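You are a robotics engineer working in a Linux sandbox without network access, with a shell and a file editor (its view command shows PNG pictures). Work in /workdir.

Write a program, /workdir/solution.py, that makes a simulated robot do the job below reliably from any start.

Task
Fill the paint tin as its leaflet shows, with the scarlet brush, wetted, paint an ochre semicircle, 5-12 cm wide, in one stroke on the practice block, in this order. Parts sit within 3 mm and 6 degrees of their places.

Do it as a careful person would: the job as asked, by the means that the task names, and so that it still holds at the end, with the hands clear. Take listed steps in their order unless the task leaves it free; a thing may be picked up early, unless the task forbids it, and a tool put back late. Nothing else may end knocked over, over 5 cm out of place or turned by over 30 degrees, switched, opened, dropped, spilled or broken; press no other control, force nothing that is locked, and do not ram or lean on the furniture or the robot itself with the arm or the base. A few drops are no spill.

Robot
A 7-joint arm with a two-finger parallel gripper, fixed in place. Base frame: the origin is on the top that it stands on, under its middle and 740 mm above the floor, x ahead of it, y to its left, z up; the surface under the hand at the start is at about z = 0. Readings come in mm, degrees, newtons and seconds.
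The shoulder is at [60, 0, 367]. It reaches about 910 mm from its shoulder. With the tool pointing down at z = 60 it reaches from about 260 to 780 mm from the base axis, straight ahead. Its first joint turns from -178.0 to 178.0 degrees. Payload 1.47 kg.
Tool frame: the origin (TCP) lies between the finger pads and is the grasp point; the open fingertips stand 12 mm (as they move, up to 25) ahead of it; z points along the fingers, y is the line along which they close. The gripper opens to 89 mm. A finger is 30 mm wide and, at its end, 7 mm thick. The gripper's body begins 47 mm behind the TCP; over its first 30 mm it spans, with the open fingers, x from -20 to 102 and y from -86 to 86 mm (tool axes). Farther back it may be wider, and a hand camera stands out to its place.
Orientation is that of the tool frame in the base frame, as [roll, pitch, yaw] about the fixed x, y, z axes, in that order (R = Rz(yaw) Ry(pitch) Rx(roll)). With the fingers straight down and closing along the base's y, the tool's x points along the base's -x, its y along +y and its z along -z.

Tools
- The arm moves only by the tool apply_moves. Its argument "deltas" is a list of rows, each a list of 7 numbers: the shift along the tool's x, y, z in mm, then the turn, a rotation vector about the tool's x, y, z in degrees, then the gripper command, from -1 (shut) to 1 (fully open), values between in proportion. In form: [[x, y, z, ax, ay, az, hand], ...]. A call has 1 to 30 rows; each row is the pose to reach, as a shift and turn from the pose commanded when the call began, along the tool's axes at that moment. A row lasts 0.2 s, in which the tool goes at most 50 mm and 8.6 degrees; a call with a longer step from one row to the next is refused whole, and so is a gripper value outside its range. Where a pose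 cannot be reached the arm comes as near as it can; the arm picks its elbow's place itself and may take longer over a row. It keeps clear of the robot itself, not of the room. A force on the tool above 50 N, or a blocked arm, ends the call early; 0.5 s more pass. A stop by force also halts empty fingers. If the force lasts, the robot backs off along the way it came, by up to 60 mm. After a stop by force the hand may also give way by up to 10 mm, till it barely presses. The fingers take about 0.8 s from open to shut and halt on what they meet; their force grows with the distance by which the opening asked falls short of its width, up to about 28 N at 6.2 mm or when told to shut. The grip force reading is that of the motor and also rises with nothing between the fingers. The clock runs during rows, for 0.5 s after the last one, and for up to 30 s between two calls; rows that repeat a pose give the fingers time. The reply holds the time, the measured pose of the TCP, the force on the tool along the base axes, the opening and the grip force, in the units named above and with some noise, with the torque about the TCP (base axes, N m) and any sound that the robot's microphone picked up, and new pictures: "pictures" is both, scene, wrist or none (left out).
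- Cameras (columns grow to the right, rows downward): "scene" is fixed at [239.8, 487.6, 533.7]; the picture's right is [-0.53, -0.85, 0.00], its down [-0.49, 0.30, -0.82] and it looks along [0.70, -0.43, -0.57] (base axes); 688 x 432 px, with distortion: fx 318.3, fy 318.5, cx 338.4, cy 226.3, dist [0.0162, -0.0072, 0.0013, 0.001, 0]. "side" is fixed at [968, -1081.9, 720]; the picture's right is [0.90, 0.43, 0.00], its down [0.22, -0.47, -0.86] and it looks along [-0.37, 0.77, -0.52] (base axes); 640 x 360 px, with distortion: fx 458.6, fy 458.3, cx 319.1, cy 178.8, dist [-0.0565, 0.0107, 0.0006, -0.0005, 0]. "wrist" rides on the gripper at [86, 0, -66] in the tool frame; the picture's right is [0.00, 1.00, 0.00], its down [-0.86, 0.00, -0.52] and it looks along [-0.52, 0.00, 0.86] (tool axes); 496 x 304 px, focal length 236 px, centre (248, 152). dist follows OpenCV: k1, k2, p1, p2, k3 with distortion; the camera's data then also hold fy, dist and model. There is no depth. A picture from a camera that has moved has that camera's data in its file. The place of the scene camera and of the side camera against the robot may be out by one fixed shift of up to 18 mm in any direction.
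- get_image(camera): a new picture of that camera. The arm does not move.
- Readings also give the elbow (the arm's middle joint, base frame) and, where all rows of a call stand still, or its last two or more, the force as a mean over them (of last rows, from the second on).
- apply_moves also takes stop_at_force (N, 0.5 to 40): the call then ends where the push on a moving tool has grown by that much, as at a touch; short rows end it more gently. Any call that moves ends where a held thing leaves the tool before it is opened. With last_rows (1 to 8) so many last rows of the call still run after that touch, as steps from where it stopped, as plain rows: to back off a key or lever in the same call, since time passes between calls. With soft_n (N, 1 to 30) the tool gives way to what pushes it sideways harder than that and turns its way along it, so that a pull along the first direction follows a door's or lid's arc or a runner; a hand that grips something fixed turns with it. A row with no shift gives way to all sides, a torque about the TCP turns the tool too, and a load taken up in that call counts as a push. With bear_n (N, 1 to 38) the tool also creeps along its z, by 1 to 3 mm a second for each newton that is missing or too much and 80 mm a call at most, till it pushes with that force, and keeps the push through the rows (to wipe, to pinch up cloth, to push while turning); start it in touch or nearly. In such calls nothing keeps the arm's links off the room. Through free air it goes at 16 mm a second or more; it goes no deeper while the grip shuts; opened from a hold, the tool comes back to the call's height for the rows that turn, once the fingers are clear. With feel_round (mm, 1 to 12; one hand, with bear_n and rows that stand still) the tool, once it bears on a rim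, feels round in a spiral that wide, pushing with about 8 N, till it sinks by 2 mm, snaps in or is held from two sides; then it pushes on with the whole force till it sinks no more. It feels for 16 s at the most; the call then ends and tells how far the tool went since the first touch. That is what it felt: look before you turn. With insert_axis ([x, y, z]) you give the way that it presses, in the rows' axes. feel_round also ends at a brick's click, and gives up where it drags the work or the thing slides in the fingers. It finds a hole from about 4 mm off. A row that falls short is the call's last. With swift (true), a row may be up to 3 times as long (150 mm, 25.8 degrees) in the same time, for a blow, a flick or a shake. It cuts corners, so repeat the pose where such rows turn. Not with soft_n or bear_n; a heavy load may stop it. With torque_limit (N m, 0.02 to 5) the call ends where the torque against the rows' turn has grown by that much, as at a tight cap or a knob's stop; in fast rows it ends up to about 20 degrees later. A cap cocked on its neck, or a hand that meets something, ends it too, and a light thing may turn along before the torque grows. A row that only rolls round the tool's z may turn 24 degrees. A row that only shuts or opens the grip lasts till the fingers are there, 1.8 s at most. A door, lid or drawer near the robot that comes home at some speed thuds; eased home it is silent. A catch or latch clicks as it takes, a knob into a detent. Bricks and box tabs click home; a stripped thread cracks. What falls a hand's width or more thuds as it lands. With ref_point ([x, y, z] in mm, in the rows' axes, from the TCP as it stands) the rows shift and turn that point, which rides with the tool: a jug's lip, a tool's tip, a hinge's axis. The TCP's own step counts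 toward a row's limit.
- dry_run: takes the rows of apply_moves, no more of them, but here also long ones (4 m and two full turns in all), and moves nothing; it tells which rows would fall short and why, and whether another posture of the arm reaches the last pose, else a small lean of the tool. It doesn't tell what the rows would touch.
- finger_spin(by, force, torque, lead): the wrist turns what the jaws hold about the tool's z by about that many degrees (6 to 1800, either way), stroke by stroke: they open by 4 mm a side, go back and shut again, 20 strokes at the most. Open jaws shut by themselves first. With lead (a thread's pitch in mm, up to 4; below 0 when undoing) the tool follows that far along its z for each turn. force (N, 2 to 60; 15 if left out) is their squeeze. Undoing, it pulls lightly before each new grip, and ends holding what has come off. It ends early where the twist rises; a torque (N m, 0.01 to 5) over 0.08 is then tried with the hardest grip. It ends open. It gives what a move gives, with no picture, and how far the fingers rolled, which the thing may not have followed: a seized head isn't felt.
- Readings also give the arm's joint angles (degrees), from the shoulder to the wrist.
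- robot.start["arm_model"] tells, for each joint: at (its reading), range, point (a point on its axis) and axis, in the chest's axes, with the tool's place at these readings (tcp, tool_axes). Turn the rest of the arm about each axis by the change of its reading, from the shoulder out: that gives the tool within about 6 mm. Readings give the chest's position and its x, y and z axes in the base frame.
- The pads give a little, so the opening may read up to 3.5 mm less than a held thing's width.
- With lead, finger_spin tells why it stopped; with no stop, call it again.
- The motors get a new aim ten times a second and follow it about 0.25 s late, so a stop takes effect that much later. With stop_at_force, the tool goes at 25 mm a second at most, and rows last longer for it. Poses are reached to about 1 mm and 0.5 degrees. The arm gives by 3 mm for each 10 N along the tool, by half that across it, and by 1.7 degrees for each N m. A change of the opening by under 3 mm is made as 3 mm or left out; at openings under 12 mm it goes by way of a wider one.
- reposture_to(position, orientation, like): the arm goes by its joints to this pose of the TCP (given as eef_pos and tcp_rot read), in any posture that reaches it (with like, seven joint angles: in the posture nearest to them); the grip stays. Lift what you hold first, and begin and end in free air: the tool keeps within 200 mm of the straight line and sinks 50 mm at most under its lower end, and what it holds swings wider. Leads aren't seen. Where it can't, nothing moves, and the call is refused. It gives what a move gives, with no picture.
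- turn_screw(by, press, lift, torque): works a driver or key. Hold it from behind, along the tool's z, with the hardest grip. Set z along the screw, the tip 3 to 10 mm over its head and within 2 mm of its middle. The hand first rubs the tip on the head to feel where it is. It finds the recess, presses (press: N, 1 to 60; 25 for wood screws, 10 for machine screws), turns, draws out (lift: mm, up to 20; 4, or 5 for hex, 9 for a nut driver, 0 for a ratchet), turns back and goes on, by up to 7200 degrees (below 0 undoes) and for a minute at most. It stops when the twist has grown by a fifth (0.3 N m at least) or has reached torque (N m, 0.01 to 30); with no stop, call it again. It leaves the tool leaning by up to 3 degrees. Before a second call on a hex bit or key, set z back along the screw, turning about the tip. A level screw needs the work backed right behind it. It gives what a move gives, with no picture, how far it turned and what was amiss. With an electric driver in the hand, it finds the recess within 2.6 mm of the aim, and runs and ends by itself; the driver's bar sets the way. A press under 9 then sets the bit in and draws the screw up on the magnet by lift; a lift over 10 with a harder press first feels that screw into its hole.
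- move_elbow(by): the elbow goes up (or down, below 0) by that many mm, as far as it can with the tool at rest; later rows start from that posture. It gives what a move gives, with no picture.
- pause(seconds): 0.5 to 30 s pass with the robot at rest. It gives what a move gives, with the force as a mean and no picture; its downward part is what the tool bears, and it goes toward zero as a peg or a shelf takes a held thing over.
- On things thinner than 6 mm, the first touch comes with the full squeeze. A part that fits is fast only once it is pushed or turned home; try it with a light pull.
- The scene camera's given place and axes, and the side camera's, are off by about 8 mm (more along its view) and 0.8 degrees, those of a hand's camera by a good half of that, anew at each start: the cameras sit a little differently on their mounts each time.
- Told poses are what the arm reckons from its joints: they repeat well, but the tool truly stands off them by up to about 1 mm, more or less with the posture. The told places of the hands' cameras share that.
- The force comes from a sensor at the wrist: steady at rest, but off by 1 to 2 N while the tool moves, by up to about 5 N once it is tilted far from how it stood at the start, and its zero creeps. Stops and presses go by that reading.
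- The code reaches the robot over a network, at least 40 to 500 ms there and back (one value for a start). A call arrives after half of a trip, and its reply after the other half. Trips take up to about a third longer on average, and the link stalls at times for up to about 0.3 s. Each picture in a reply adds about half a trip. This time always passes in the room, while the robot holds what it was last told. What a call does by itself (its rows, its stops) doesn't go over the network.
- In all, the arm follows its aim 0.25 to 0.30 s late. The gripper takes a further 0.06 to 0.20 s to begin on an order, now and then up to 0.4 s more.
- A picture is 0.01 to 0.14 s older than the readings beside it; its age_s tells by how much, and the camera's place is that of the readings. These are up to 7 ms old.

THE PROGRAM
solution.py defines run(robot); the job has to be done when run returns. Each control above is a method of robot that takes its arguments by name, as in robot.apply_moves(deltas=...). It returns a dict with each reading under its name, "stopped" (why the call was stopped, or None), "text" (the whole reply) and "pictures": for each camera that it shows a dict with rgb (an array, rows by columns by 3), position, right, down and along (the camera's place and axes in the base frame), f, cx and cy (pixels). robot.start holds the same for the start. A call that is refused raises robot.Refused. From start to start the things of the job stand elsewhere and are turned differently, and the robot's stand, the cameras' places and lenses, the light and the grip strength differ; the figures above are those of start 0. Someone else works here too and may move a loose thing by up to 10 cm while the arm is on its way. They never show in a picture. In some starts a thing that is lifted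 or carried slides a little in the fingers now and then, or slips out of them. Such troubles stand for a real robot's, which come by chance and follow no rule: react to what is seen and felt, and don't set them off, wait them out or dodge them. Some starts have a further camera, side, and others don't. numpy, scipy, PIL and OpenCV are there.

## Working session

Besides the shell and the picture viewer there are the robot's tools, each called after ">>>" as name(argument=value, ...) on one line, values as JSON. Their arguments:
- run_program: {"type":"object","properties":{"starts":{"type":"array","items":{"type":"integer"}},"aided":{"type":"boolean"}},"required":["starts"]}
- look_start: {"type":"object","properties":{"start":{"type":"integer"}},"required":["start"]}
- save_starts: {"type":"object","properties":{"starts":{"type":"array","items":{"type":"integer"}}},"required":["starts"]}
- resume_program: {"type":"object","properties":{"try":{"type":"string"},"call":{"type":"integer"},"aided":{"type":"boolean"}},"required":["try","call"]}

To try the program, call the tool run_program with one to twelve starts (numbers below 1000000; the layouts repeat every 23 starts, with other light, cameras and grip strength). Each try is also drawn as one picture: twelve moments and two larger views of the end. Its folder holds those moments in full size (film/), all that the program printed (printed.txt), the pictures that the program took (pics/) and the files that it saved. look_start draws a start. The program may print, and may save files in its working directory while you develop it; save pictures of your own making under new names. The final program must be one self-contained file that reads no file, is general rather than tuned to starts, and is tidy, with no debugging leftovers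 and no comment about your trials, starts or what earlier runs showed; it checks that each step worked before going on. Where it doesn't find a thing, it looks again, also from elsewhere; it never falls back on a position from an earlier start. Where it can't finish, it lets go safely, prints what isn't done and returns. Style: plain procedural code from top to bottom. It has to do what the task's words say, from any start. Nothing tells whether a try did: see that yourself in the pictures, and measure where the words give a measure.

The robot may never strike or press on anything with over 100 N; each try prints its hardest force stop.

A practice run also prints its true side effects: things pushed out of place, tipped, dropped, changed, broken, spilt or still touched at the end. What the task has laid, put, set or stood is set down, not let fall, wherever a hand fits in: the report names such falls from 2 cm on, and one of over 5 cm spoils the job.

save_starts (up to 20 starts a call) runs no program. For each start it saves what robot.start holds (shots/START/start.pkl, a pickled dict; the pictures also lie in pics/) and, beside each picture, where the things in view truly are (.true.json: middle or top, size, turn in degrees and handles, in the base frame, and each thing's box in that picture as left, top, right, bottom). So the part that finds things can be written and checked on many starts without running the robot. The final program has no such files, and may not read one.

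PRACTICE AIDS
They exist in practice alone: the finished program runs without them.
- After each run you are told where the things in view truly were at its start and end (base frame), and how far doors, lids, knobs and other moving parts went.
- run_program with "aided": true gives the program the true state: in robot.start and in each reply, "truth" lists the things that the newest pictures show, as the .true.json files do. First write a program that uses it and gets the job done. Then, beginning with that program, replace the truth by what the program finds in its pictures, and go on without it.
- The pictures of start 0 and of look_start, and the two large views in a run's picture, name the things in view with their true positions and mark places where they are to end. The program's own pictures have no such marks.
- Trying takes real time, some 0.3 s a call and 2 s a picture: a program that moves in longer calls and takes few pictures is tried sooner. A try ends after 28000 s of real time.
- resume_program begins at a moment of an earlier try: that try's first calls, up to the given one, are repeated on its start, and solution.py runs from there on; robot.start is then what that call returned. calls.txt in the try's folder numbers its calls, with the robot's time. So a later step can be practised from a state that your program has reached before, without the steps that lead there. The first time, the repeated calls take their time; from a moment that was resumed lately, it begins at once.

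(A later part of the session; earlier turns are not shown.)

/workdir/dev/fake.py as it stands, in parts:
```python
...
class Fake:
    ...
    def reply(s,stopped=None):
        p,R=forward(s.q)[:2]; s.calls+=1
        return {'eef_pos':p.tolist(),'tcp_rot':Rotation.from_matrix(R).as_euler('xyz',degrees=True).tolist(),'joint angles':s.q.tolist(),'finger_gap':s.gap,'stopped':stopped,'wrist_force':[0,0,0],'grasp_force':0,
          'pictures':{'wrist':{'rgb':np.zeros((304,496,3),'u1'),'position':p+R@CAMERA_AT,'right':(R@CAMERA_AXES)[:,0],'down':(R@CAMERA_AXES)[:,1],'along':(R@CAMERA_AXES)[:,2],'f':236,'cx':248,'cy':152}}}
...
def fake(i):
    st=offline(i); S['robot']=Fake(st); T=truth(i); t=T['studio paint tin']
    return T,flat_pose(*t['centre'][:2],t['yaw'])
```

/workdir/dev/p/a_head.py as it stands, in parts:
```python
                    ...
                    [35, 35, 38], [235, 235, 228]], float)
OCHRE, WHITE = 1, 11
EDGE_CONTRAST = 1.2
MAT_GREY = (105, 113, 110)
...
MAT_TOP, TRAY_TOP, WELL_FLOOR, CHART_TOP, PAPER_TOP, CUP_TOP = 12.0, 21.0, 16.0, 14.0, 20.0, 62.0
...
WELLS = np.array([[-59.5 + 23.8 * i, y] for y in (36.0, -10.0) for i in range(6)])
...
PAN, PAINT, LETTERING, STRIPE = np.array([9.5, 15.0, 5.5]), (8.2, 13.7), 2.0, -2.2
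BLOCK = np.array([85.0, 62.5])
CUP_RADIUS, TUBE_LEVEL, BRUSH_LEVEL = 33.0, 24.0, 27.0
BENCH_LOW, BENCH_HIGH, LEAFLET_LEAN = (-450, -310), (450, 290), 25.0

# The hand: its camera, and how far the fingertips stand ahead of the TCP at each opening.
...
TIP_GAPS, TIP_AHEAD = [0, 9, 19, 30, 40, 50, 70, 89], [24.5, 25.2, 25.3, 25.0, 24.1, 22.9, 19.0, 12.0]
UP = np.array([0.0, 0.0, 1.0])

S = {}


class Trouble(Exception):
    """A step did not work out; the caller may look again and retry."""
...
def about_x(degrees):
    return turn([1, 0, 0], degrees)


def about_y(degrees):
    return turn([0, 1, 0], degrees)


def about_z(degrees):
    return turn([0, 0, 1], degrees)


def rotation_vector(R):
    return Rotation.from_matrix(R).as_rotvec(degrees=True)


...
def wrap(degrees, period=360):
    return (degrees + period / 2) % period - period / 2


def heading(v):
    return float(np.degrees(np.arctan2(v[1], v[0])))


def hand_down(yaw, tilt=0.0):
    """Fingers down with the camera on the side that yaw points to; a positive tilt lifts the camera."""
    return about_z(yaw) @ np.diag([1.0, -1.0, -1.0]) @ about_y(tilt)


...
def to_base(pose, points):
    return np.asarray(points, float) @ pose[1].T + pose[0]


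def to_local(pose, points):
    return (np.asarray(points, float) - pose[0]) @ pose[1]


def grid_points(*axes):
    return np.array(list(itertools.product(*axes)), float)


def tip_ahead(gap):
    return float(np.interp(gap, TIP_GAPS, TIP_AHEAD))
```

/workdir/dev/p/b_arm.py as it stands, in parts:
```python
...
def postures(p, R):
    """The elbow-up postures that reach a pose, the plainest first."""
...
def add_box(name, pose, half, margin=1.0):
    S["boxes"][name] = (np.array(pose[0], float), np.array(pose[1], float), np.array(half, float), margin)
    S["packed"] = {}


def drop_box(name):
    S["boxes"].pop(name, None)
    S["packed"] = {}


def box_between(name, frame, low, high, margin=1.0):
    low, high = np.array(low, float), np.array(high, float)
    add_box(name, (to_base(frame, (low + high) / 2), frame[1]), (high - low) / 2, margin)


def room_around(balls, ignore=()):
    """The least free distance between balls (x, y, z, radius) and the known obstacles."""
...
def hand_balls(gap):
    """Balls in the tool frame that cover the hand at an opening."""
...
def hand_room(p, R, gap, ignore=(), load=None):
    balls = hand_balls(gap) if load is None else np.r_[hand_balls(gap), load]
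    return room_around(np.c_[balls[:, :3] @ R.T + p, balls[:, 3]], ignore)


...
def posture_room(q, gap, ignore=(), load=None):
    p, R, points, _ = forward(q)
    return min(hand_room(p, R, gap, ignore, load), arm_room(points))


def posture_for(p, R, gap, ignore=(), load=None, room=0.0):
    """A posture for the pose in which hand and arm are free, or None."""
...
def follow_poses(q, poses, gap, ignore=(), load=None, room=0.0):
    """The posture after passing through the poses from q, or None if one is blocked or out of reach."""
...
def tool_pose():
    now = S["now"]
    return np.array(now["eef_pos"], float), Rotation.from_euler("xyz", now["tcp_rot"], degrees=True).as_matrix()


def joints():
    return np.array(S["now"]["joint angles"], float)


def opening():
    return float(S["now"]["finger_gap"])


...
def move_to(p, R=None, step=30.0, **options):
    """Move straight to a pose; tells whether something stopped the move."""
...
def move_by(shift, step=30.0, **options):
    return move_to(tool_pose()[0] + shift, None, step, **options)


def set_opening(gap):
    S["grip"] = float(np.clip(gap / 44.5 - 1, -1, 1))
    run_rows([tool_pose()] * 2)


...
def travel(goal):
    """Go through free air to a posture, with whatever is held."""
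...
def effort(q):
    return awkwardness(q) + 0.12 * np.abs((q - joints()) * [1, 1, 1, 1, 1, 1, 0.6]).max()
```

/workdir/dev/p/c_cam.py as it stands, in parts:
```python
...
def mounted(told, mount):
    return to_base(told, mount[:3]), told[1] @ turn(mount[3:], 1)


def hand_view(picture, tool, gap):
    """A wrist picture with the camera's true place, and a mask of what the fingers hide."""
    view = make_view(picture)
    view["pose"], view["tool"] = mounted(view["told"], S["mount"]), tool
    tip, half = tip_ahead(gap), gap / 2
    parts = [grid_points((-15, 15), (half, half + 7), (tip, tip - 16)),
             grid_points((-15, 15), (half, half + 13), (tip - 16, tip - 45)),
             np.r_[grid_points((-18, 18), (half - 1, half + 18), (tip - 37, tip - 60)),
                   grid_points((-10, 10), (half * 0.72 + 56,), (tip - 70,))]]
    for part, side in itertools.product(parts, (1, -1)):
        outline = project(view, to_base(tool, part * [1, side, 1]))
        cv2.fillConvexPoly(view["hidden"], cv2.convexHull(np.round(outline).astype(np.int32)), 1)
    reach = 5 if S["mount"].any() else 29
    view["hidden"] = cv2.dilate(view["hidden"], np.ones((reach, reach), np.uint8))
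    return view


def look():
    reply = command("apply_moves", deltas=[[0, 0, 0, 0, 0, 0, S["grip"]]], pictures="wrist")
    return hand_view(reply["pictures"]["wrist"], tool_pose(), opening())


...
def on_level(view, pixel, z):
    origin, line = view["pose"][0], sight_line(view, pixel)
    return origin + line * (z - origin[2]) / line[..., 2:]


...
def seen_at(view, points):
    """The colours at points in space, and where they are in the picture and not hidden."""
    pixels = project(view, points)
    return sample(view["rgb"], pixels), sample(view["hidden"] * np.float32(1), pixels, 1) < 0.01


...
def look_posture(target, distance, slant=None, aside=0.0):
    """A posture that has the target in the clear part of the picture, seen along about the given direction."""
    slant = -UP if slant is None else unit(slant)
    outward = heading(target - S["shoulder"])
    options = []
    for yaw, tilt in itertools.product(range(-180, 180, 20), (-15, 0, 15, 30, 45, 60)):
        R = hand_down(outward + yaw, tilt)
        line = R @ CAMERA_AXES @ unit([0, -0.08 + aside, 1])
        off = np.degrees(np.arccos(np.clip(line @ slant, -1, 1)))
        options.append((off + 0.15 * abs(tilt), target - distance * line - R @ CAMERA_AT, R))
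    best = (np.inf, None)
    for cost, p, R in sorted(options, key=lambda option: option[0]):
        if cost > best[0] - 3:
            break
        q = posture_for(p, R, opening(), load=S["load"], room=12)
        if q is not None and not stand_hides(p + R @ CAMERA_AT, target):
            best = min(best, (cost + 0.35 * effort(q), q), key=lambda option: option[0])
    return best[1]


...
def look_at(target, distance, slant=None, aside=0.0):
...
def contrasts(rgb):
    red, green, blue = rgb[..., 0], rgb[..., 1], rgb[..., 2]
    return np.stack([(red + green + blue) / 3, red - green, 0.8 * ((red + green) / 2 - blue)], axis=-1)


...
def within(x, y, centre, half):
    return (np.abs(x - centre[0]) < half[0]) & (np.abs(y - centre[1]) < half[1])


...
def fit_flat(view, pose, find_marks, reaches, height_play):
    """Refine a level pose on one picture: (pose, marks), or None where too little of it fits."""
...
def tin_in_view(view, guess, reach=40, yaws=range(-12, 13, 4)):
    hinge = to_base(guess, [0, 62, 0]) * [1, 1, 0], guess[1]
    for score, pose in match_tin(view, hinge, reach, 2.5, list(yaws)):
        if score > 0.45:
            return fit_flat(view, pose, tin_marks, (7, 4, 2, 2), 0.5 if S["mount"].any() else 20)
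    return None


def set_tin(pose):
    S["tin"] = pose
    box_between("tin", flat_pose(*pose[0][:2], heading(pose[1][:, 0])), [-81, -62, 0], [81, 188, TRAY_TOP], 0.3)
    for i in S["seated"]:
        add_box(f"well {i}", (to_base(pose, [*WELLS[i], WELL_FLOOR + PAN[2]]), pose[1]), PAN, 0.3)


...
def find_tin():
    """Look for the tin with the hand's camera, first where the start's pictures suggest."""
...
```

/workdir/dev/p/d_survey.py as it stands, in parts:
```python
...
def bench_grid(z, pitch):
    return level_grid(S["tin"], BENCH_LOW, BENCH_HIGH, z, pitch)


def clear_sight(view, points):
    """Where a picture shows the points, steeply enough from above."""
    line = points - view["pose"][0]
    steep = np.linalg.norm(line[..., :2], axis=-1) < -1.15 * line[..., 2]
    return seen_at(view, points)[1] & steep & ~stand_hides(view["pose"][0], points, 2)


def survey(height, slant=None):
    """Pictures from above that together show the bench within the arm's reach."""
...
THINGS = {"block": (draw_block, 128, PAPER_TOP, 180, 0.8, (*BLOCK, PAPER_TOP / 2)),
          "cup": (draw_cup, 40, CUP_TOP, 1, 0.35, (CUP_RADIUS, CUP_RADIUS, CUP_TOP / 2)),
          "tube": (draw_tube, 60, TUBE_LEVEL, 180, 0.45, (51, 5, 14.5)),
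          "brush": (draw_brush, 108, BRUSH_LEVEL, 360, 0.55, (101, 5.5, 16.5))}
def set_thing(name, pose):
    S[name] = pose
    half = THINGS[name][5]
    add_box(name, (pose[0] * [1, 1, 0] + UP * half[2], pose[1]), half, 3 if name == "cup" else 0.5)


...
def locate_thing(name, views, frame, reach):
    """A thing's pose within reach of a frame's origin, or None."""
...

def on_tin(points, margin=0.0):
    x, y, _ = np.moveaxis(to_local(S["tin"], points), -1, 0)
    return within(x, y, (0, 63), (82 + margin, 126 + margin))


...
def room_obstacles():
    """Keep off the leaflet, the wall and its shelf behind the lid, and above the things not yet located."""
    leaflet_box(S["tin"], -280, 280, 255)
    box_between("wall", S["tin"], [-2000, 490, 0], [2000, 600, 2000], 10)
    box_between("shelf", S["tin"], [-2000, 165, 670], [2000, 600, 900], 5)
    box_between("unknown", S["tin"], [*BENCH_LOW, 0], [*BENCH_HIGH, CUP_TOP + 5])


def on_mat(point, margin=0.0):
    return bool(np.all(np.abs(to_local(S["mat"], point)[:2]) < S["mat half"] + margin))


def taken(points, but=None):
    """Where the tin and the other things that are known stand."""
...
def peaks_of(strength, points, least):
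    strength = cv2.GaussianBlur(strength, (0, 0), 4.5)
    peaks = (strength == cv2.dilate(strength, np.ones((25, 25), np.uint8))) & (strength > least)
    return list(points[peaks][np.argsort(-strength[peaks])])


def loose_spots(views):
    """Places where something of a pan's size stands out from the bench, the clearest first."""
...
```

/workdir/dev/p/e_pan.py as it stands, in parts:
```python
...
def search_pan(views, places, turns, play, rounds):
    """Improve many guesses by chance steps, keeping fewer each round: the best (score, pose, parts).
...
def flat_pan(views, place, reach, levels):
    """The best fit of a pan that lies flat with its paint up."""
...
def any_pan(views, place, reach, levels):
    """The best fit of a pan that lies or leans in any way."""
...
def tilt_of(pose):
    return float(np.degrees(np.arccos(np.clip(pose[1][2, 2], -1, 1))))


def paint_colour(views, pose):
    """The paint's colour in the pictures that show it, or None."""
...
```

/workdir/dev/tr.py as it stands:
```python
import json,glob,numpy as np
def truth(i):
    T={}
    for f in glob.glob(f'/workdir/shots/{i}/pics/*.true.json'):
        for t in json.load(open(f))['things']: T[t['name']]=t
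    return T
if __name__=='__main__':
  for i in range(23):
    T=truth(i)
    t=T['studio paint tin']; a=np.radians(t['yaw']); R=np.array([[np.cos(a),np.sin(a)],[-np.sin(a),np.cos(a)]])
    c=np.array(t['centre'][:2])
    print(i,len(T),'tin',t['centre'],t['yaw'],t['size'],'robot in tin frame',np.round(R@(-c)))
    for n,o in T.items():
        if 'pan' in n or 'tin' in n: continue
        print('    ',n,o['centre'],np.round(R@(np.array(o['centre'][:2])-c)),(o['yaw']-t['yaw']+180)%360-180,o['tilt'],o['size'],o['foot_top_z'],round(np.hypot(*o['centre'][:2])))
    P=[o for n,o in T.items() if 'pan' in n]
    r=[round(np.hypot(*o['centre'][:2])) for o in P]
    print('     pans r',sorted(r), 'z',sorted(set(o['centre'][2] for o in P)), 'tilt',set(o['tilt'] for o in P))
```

```bash
cd /workdir; python3 - <<'E'
import re
p='dev/p/a_head.py'; s=open(p).read()
s=s.replace('OCHRE, WHITE = 1, 11\n','HUES = np.array([60, 38, 20, 0, -45, -105, -129, -175, 108])\nOCHRE, UMBER, BLACK, WHITE = 1, 9, 10, 11\n')
s=s.replace('CUP_RADIUS, TUBE_LEVEL, BRUSH_LEVEL = 33.0, 24.0, 27.0\n','CUP_RADIUS, TUBE_LEVEL, BRUSH_LEVEL = 33.0, 24.0, 27.0\nTUBE_RADIUS, BAND, GROOVE_LEVEL = 4.5, 46.3, 20.5\n')
s=s.replace('UP = np.array([0.0, 0.0, 1.0])\n','UP = np.array([0.0, 0.0, 1.0])\n\n# Things are carried with their lowest point at HOVER, over everything but the cup.\nCLUTTER_TOP, HOVER = 35.0, 46.0\n')
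open(p,'w').write(s)
p='dev/p/c_cam.py'; s=open(p).read()
s=s.replace('(-15, 0, 15, 30, 45, 60)):','(-30, -15, 0, 15, 30, 45, 60)):')
s=s.replace('''    return hand_view(reply["pictures"]["wrist"], tool_pose(), opening())
''','''    return {**hand_view(reply["pictures"]["wrist"], tool_pose(), opening()), "posture": joints()}
''')
s=s.replace('view["pose"], view["tool"] = mounted(view["told"], S["mount"]), tool','view["pose"] = mounted(view["told"], S["mount"])')
s+='''def find_tin_again():
    for slant in (None, S["tin"][1] @ [0, 0.5, -1]):
        view = look_at(to_base(S["tin"], [0, 50, TRAY_TOP]), 300, slant)
        fit = tin_in_view(view, S["tin"], 130, range(-44, 45, 4))
        if fit is not None:
            return set_tin(fit[0])
    return set_tin(find_tin())


def check_tin(view):
    """Measure the tin anew on a close picture; if it is not where it was, find it again and say so."""
    fit = fit_flat(view, S["tin"], tin_marks, (4, 2, 2), 0.5)
    if fit is None or np.linalg.norm(fit[0][0] - S["tin"][0]) > 5:
        find_tin_again()
        return False
    set_tin(fit[0])
    return True


'''
open(p,'w').write(s)
p='dev/p/d_survey.py'; s=open(p).read()
s=s.replace('''    box_between("unknown", S["tin"], [*BENCH_LOW, 0], [*BENCH_HIGH, CUP_TOP + 5])
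''','''    keep_above(CUP_TOP + 5)


def keep_above(height):
    box_between("clutter", S["tin"], [-700, -400, 0], [700, 400, height])
''')
s=s.replace('''def on_tin(points''','''def find_again(name, distance):
    """Look for a thing where it was, and failing that all over the bench: the picture from close by."""
    for _ in range(2):
        view = look_at(S[name][0] + UP * THINGS[name][2], distance)
        pose = locate_thing(name, [view], S[name], 20)
        if pose is not None:
            set_thing(name, pose)
            return view
        pose = locate_thing(name, survey(300), (S["tin"][0] * [1, 1, 0], S["tin"][1]), 450)
        if pose is not None:
            set_thing(name, pose)
    raise Trouble(f"the {name} was not found")


def on_tin(points''')
s+='''def new_spots(before, view):
    """Places where something has come to lie since an earlier picture from the same posture."""
    points = bench_grid(18, 1.5)
    clear = clear_sight(view, points) & clear_sight(before, points)
    for i in S["seated"]:
        clear &= ~within(*np.moveaxis(to_local(S["tin"], points)[..., :2], -1, 0), WELLS[i], PAN + 7)
    change = np.linalg.norm(contrasts(seen_at(view, points)[0] - seen_at(before, points)[0]), axis=2)
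    standing = np.reshape(loose_spots([view]), (-1, 3))
    return [spot for spot in peaks_of(np.minimum(change, 70) * clear, points, 14)
            if taken(spot) or np.any(np.linalg.norm(standing - spot, axis=1) < 18)]


'''
open(p,'w').write(s)
E
cat > dev/p/f_find.py <<'E'
# ---------------------------------------------------------------- finding pans

def colour_number(rgb):
    """Which of the leaflet's colours a paint has."""
    red, green, blue = rgb = rgb / S["white"]
    chroma, hue = np.ptp(rgb), heading([red - (green + blue) / 2, 0.866 * (green - blue)])
    if chroma < 22 or (chroma < 45 and rgb.min() > 150):
        return WHITE if rgb.max() > 145 else BLACK
    if chroma < 75 and rgb.max() < 190 and -10 < hue < 40:
        return UMBER
    return int(np.abs(wrap(HUES - hue)).argmin())


def colour_of(views, pose):
    rgb = paint_colour(views, pose)
    return None if rgb is None else colour_number(rgb)


def levels_near(place, reach):
    """The heights of the surfaces within reach of a place."""
    levels = set()
    for point in place + grid_points((-reach, 0, reach), (-reach, 0, reach), (0,)) @ S["mat"][1].T:
        if on_tin(point):
            levels |= {CHART_TOP} if to_local(S["tin"], point)[1] > 62 else {WELL_FLOOR, TRAY_TOP}
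        elif np.all(np.abs(to_local(S["block"], point)[:2]) < BLOCK):
            levels.add(PAPER_TOP)
        else:
            levels.add(MAT_TOP if on_mat(point) else 0.0)
    return sorted(levels)


def well_pose(i):
    return to_base(S["tin"], [*WELLS[i], WELL_FLOOR + PAN[2]]), S["tin"][1]


def near_known_pan(place, distance):
    known = [pan["pose"][0] for pan in S["pans"]] + [well_pose(i)[0] for i in S["seated"]]
    return any(np.linalg.norm((centre - place)[:2]) < distance for centre in known)


def note_pan(pose, colour):
    pan = {"pose": pose, "colour": colour, "box": f"pan {next(S['numbers'])}"}
    S["pans"].append(pan)
    add_box(pan["box"], pose, PAN, 1.0)
    return pan


def forget_pan(pan):
    S["pans"] = [other for other in S["pans"] if other is not pan]
    drop_box(pan["box"])


def lettering_heights(view, pose):
    """How much darker the middle of a pan's long side is than its ends, in the upper and in the lower band."""
    side = np.sign((view["pose"][0] - pose[0]) @ pose[1][:, 0]) * PAN[0]
    shades = [[seen_at(view, to_base(pose, grid_points((side,), run, z + np.arange(-1, 1.1, 0.5))))[0].min(axis=1).mean()
               for run in (np.arange(-6, 6.1, 0.5), (-12, -11.5, -11, 11, 11.5, 12))]
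              for z in (LETTERING, -LETTERING)]
    return [1 - middle / ends for middle, ends in shades]


def is_upright(pose):
    """Tell the white pan from one that lies upside down, by where the lettering on its side is."""
    across = pose[1][:, 0] * np.sign(pose[1][:, 0] @ (pose[0] - S["shoulder"]))
    upper, lower = lettering_heights(look_at(pose[0], 150, 1.5 * across - UP), pose)
    return upper > lower


def fit_any_way(views, place, levels):
    """The best of the flat and the leaning fits, as (score, pose); a pan is taken to be right side up."""
    score, pose, _ = max((any_pan(views, place, 11, levels) for _ in range(2)), key=lambda fit: fit[0])
    if tilt_of(pose) > 135:
        pose = pose[0], pose[1] @ about_y(180)
    flat = flat_pan(views, pose[0], 3.2, levels)
    return flat[:2] if tilt_of(pose) < 9 or flat[0] > 0.95 * score else (score, pose)


def examine(place):
    """Look closely at a place and note the pan that lies there, if there is one."""
    levels, outward = levels_near(place, 26), heading(place - S["shoulder"])
    slants = [about_z(outward + aside) @ [0.6, 0, -1] for aside in (0, 120, 240)]
    views = [look_at(place, 165, slants[0])]
    score, pose, _ = flat_pan(views, place, 11, levels)
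    if score < 100 or len(levels) > 1:
        if score < 34 and any_pan(views, place, 11, levels)[0] < 34:
            return None
        views += [look_at(place, 165, slant) for slant in slants[1:]]
        score, pose = fit_any_way(views, place, levels)
    if score < 38 or near_known_pan(pose[0], 10):
        return None
    colour = colour_of(views, pose)
    if colour == WHITE and tilt_of(pose) < 1 and not is_upright(pose):
        pose, colour = (pose[0], pose[1] @ about_y(180)), None
    return note_pan(pose, colour)


def examine_spots(spots, enough):
    """Examine likely places in turn until enough() holds."""
    for spot in spots:
        if enough():
            break
        if not near_known_pan(spot, 20):
            try:
                examine(spot)
            except Trouble as trouble:
                print(f"A place could not be examined: {trouble}")
    return enough()


def pan_for(i):
    """The loose pan of a colour, or else one whose colour is in doubt, or None."""
    colours = [pan["colour"] for pan in S["pans"]] + list(S["seated"])
    wanted = [pan for pan in S["pans"] if pan["colour"] == i]
    doubtful = [pan for pan in S["pans"] if pan["colour"] is None or colours.count(pan["colour"]) > 1]
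    return (wanted[::-1] + sorted(doubtful, key=lambda pan: -tilt_of(pan["pose"])) + [None])[0]


def search_for_pans(enough):
    """Go over the bench again, from where the hand is outwards, until enough() holds."""
    here = tool_pose()[0]
    for before in sorted(S["survey"], key=lambda view: np.linalg.norm(on_level(view, view["centre"], 0) - here)):
        travel(before["posture"])
        if examine_spots(new_spots(before, look())[:5], enough):
            return
    if not examine_spots(loose_spots(survey(240, S["tin"][1] @ [0, 0.35, -1]))[:30], enough):
        raise Trouble("a pan was not found")


def check_pan(pan, view):
    """Measure a pan again from just above it; a pan that is no longer there is forgotten."""
    centre, R = pan["pose"]
    foot = centre - UP * (np.abs(R[2]) @ PAN)
    if tilt_of(pan["pose"]) < 1:
        score, pose, _ = flat_pan([view], centre, 4.8, [foot[2]])
        pose = pose[0], pose[1] @ about_z(180 * (pose[1][:, 0] @ R[:, 0] < 0))
        same = colour_of([view], pose) in (pan["colour"], WHITE, None)
    else:
        score, seen, _ = search_pan([view], foot[None], R[None], np.array([1, 1, 0.3, 2, 2, 2]), [(1, 80, 0.6)] * 4)
        pose, same = pan["pose"], np.linalg.norm(seen[0] - centre) < 4
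    if score < 34 or not same:
        forget_pan(pan)
        examine(centre)
        raise Trouble("the pan is no longer as it was")
    pan["pose"] = pose
    add_box(pan["box"], pose, PAN, 1.0)


E
cat > dev/p/g_fill.py <<'E'
# ---------------------------------------------------------------- taking and setting down

def lowest(R, gap, load=None):
    """How far below the TCP the hand and its load reach."""
    balls = hand_balls(gap) if load is None else np.r_[hand_balls(gap), load]
    return -float((balls[:, :3] @ R[2] - balls[:, 3]).min())


def plan_reach(p, R, gap, ignore=(), load=None):
    """How to come down to a pose with the fingers at an opening, or None where the arm cannot."""
    ignore = (*ignore, "clutter")
    q = posture_for(p, R, gap, ignore)
    if q is not None:
        rise = max(HOVER + lowest(R, gap, load) - p[2], 12)
        for way in (UP - R[2, 1] * R[:, 1], -R[:, 2]):
            lift = way * rise / way[2]
            hover = follow_poses(q, [(p + lift * t, R) for t in (0.1, 0.25, 0.5, 0.75, 1)], gap, ignore)
            if hover is not None and posture_room(hover, gap, (), load) > 2:
                return {"tool": (p, R), "gap": gap, "lift": lift, "hover": hover, "load": load}
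    return None


def hover_over(reach):
    """Go to the top of a reach with empty fingers, and take a picture there."""
    set_opening(reach["gap"])
    travel(reach["hover"])
    return look()


def take(reach, width):
    """Come down on a thing, shut the fingers on it and lift it."""
    p, R = reach["tool"]
    move_to(p + reach["lift"], R)
    S["way out"] = p + reach["lift"]
    if move_to(p, R, 5, stop_at_force=5):
        raise Trouble("the fingers met something on the way down")
    set_opening(0)
    if abs(opening() - width) > 2:
        set_opening(reach["gap"])
        raise Trouble("the fingers did not shut on the thing")
    S["load"], S["width"] = reach["load"], opening()
    withdraw(12)
    check_hold()


def check_hold():
    if opening() < S["width"] - 3:
        raise Trouble("the thing slipped out of the fingers")


def withdraw(step=20):
    if S["way out"] is not None:
        move_to(S["way out"], None, step)
        S["way out"] = None


def touch_down(p, R, force, beyond=4.0):
    """Lower what is held towards a pose until it touches: how far above the pose that was."""
    move_to(np.array([p[0], p[1], tool_pose()[0][2]]), R)
    move_to(p - beyond * UP, R, 1.5, stop_at_force=force)
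    check_hold()
    return tool_pose()[0][2] - p[2]


def let_go(gap):
    set_opening(gap)
    S["load"] = S["held"] = None
    withdraw()


def carry_to(reach):
    if reach is None:
        raise Trouble("the place cannot be reached")
    travel(reach["hover"])
    S["way out"] = reach["tool"][0] + reach["lift"]
    check_hold()


def free_places(clearance):
    """Level places on the mat or in front of it, with room round them and in easy reach, nearest first."""
    here, places = tool_pose()[0], []
    for place in to_base(S["mat"], grid_points(np.arange(-360, 361, 20), np.arange(-280, 141, 20), (0,))):
        if (290 < np.linalg.norm((place - S["shoulder"])[:2]) < 600
                and room_around(np.array([[*place[:2], 18, 0]]), ("table", "mat", "clutter")) > clearance
                and on_mat(place, clearance) == on_mat(place, -clearance)):
            places.append(place + UP * MAT_TOP * on_mat(place))
    return sorted(places, key=lambda place: np.linalg.norm(place - here) + np.linalg.norm(place - S["tin"][0]))


def set_aside(tilt, clearance=50):
    """Lay what is held on a free place, with the tool at a tilt: where its middle then is."""
    load, gap, yaw = S["load"], opening() + 12, heading(tool_pose()[1][:, 1]) + 90
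    middle = load[:, :3].mean(axis=0)
    for place in free_places(clearance)[:25]:
        reaches = []
        for R in (hand_down(yaw + more, tilt) for more in range(0, 360, 45)):
            p = place - R @ middle * [1, 1, 0] - UP * (load[:, :3] @ R[2] - load[:, 3]).min()
            reaches.append(plan_reach(p, R, gap, (), load))
        if any(reaches):
            reach = min(filter(None, reaches), key=lambda option: effort(option["hover"]))
            carry_to(reach)
            touch_down(*reach["tool"], 3, 8)
            let_go(gap)
            return place + UP * 6
    raise Trouble("no free place")


def recover():
    """After a step that failed: back off, and set down or let go of what is in the fingers."""
    try:
        if S["load"] is not None and opening() < S["width"] - 3:
            S["load"] = S["held"] = None
        withdraw()
        if S["held"] == "pan":
            examine(set_aside(S["laying tilt"]))
        elif S["held"] == "tube":
            lay_tube_aside()
        elif S["held"] == "brush":
            return_brush()
        else:
            set_opening(50)
    except Trouble as trouble:
        print(f"While backing off: {trouble}")


def keep_trying(step, tries, *arguments):
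    """Repeat a step until it reports that it is done."""
    for _ in range(tries):
        try:
            if S["held"] is None and step(*arguments):
                return True
            if S["held"] is not None:
                recover()
        except Trouble as trouble:
            print(f"Trying again: {trouble}")
            recover()
    return False


# ---------------------------------------------------------------- filling the tin

def pan_width(side):
    return 2 * PAN[int(side % 180 == 0)]


def grip_on_pan(pose, grip):
    """The tool's pose on a pan.

    A grip is (side, tilt, aside, depth): side 0 or 180 takes the pan by its ends and 90 or 270 by its
    long sides; aside and depth place the fingertips from the pan's middle, along the tool's x and z.
    """
    side, tilt, aside, depth = grip
    R = pose[1] @ hand_down(side, tilt)
    return pose[0] + R @ [aside, 0, depth - tip_ahead(pan_width(side))], R


def plan_grip(pan, grip):
    tool, width = grip_on_pan(pan["pose"], grip), pan_width(grip[0])
    corners = to_local(tool, to_base(pan["pose"], grid_points((-1, 1), (-1, 1), (-1, 1)) * PAN))
    for spare in (14, 7):
        reach = plan_reach(*tool, width + spare, (pan["box"],), np.c_[corners, np.zeros(8)])
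        if reach is not None:
            return {**reach, "grip": grip, "cost": 0.1 * effort(reach["hover"]) + 3 * (spare < 10)}
    return None


def seating_grip(i, side):
    """The grip by the top of the ends in which a pan goes into its well, clear of its neighbours."""
    shift = 3 * ((i % 6 > 0 and i - 1 in S["seated"]) - (i % 6 < 5 and i + 1 in S["seated"]))
    return side, 0, shift * (1 if side == 0 else -1), 5 - PAN[2]


def plan_seating(i, side, load=None):
    return plan_reach(*grip_on_pan(well_pose(i), seating_grip(i, side)), 36, (), load)


def direct_plan(i, pan):
    """A grip in which a flat pan can go straight to its well, or None."""
    if pan["colour"] == i and tilt_of(pan["pose"]) < 1:
        for side in ((180, 0) if i % 6 < 3 else (0, 180)):
            plans = [plan_grip(pan, (taken_from, *seating_grip(i, side)[1:])) for taken_from in (0, 180)]
            if any(plans) and plan_seating(i, side):
                return {**min(filter(None, plans), key=lambda plan: plan["cost"]), "laying tilt": 0, "side": side}
    return None


def deepest_grip(pan, side, tilt, aside):
    """How deep the fingers can go round a pan before they meet something."""
    width, ignore = pan_width(side), (pan["box"], "clutter")
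    for depth in np.arange(6, -12, -0.75):
        p, R = grip_on_pan(pan["pose"], (side, tilt, aside, depth))
        if all(hand_room(p, R, gap, ignore) > 0.3 for gap in (width + 7, width)):
            return depth
    return -20


def turning_plan(pan):
    """A grip in which a pan can be laid down to fall flat, or onto its side if it is upside down."""
    upside_down, plans = tilt_of(pan["pose"]) > 135, []
    rolls = (90, -90, 100, -100) if upside_down else (0, 15, -15, 30, -30)
    for side, tilt in itertools.product(range(0, 360, 180 if upside_down else 90), range(-180, 180, 10)):
        down = -(pan["pose"][1] @ hand_down(side, tilt))[2, 2]
        if down < 0.45:
            continue
        across = pan_width(side + 90) / 2
        face = grid_points(np.arange(0.5 - across, across), (0,), np.arange(-5, 6)) @ hand_down(0, tilt)
        options = []
        for aside in (-8, -4, 0, 4, 8):
            free = deepest_grip(pan, side, tilt, aside)
            for roll in rolls:
                laying = wrap(tilt - roll)
                if -45 <= laying <= 50:
                    up = hand_down(0, laying)[2]
                    depth = min(free, (aside * up[0] - 15 * abs(up[0]) - (face @ up).min() - 1) / -up[2])
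                    area = np.sum(within(face[:, 0], face[:, 2], (aside, depth - 8), (15, 8)))
                    cost = 500 / (area + 1) + 0.08 * (abs(roll) % 90) + 0.02 * abs(laying) + 6 * (1 - down)
                    options.append((cost if area >= 15 else np.inf, (side, tilt, aside, depth), laying))
        cost, grip, laying = min(options, default=(np.inf, None, None))
        plan = plan_grip(pan, grip) if np.isfinite(cost) else None
        if plan is not None:
            plans.append({**plan, "cost": plan["cost"] + cost, "laying tilt": laying})
    return min(plans, key=lambda plan: plan["cost"], default=None)


def take_pan(pan, plan):
    """Look at a pan once more and take it; False if it lies so differently that a new plan is due."""
    check_pan(pan, hover_over(plan))
    p, R = grip_on_pan(pan["pose"], plan["grip"])
    if np.linalg.norm(p - plan["tool"][0]) > 3.5 or np.linalg.norm(rotation_vector(R.T @ plan["tool"][1])) > 6:
        return False
    forget_pan(pan)
    S["laying tilt"] = plan["laying tilt"]
    try:
        take({**plan, "tool": (p, R)}, pan_width(plan["grip"][0]))
    except Trouble:
        S["load"] = None
        set_opening(plan["gap"])
        withdraw()
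        examine(pan["pose"][0])
        raise
    S["held"] = "pan"
    return True


def lower_into_tin(pose_for, plan_for, play):
    """Carry what is held over its place in the tin and lower it until it is down at the right height."""
    for _ in range(2):
        carry_to(plan_for())
        if check_tin(look()):
            break
    else:
        raise Trouble("the tin could not be measured")
    p, R = pose_for()
    for offset in ((0, 0, 0), (2, 0, 0), (-2, 0, 0), (0, 2, 0), (0, -2, 0)):
        if touch_down(p + R @ offset * [1, 1, 0], R, 3.5) < play:
            return
        move_by(4 * UP)
    raise Trouble("it did not go into its place")


def sits_in_well(i, view):
    centre, R = well_pose(i)
    pose = flat_pan([view], centre, 3.2, [centre[2] - PAN[2]])[1]
    return colour_of([view], (centre, R)) == i and (i == WHITE or np.linalg.norm(pose[0] - centre) < 2.2)


def fill_well(i):
    """One step towards having a pan in its well: True once it is there."""
    if pan_for(i) is None:
        search_for_pans(lambda: pan_for(i) is not None)
    pan = pan_for(i)
    plan = direct_plan(i, pan) or turning_plan(pan)
    if plan is None:
        forget_pan(pan)
        examine(pan["pose"][0])
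        raise Trouble("no way to grip the pan")
    if not take_pan(pan, plan):
        return False
    if "side" not in plan:
        examine(set_aside(plan["laying tilt"]))
        return False
    lower_into_tin(lambda: grip_on_pan(well_pose(i), seating_grip(i, plan["side"])),
                   lambda: plan_seating(i, plan["side"], S["load"]), 2.2)
    let_go(36)
    view = look()
    if not (check_tin(view) and sits_in_well(i, view)):
        pan = examine(well_pose(i)[0])
        if pan is None or tilt_of(pan["pose"]) > 1 or np.linalg.norm(pan["pose"][0] - well_pose(i)[0]) > 2.5:
            raise Trouble("the pan does not sit in its well")
        forget_pan(pan)
    S["seated"].add(i)
    set_tin(S["tin"])
    return True


E
cat > dev/t13.py <<'E'
exec(open('dev/off.py').read()); exec(open('dev/fake.py').read())
# reach needs of the tube
for i in range(23):
    T,tin=fake(i); t=T['travel brush tube']; c=np.array(t['centre'],float); out=[]
    for tilt in (0,10,-10,20,-20):
      for roll in (0,15,-15,25,-25):
        for side in (0,180):
            R=about_z(t['yaw'])@about_x(roll)@hand_down(side,tilt); p=c-R@[0,0,23]
            q=postures(p+UP*30,R)
            if q: out.append((tilt,roll,side,round(q[0][3])))
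    print(i,round(np.hypot(c[0]-60,c[1])),out[:5])
E
python3 dev/t13.py
```

```text
0 420 [(0, 0, 0, 139), (0, 0, 180, 139), (0, 15, 0, 149), (0, 15, 180, 149), (0, -15, 0, 125)]
1 444 [(0, 0, 0, 134), (0, 0, 180, 134), (0, 15, 0, 144), (0, 15, 180, 144), (0, -15, 0, 120)]
2 444 [(0, 0, 0, 134), (0, 0, 180, 134), (0, 15, 0, 144), (0, 15, 180, 144), (0, -15, 0, 120)]
3 645 [(0, 0, 0, 80), (0, 0, 180, 80), (0, 15, 0, 90), (0, 15, 180, 90), (0, -15, 0, 64)]
4 691 [(0, 0, 0, 59), (0, 0, 180, 59), (0, 15, 0, 72), (0, 15, 180, 72), (0, 25, 180, 76)]
5 645 [(0, 0, 0, 80), (0, 0, 180, 80), (0, 15, 0, 90), (0, 15, 180, 90), (0, -15, 0, 63)]
6 629 [(0, 0, 0, 86), (0, 0, 180, 86), (0, 15, 0, 96), (0, 15, 180, 96), (0, -15, 0, 69)]
7 445 [(0, 0, 0, 134), (0, 0, 180, 134), (0, 15, 0, 144), (0, 15, 180, 144), (0, -15, 0, 119)]
8 622 [(0, 0, 0, 88), (0, 0, 180, 88), (0, 15, 0, 98), (0, 15, 180, 98), (0, -15, 0, 72)]
9 603 [(0, 0, 0, 94), (0, 0, 180, 94), (0, 15, 0, 103), (0, 15, 180, 103), (0, -15, 0, 80)]
10 695 [(0, 0, 0, 57), (0, 0, 180, 57), (0, 15, 0, 69), (0, 15, 180, 69), (0, 25, 180, 74)]
11 618 [(0, 0, 0, 89), (0, 0, 180, 89), (0, 15, 0, 99), (0, 15, 180, 99), (0, -15, 0, 74)]
12 419 [(0, 0, 0, 139), (0, 0, 180, 139), (0, 15, 0, 149), (0, 15, 180, 149), (0, -15, 0, 126)]
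13 645 [(0, 0, 0, 80), (0, 0, 180, 80), (0, 15, 0, 90), (0, 15, 180, 90), (0, -15, 0, 64)]
14 689 [(0, 0, 0, 60), (0, 0, 180, 60), (0, 15, 0, 73), (0, 15, 180, 73), (0, 25, 180, 78)]
15 646 [(0, 0, 0, 80), (0, 0, 180, 80), (0, 15, 0, 90), (0, 15, 180, 90), (0, -15, 0, 62)]
16 602 [(0, 0, 0, 94), (0, 0, 180, 94), (0, 15, 0, 103), (0, 15, 180, 103), (0, -15, 0, 81)]
17 419 [(0, 0, 0, 139), (0, 0, 180, 139), (0, 15, 0, 149), (0, 15, 180, 149), (0, -15, 0, 126)]
18 459 [(0, 0, 0, 131), (0, 0, 180, 131), (0, 15, 0, 141), (0, 15, 180, 141), (0, -15, 0, 116)]
19 638 [(0, 0, 0, 82), (0, 0, 180, 82), (0, 15, 0, 92), (0, 15, 180, 92), (0, -15, 0, 67)]
20 660 [(0, 0, 0, 74), (0, 0, 180, 74), (0, 15, 0, 85), (0, 15, 180, 85), (0, -15, 0, 54)]
21 602 [(0, 0, 0, 94), (0, 0, 180, 94), (0, 15, 0, 103), (0, 15, 180, 103), (0, -15, 0, 81)]
22 444 [(0, 0, 0, 134), (0, 0, 180, 134), (0, 15, 0, 144), (0, 15, 180, 144), (0, -15, 0, 120)]
```

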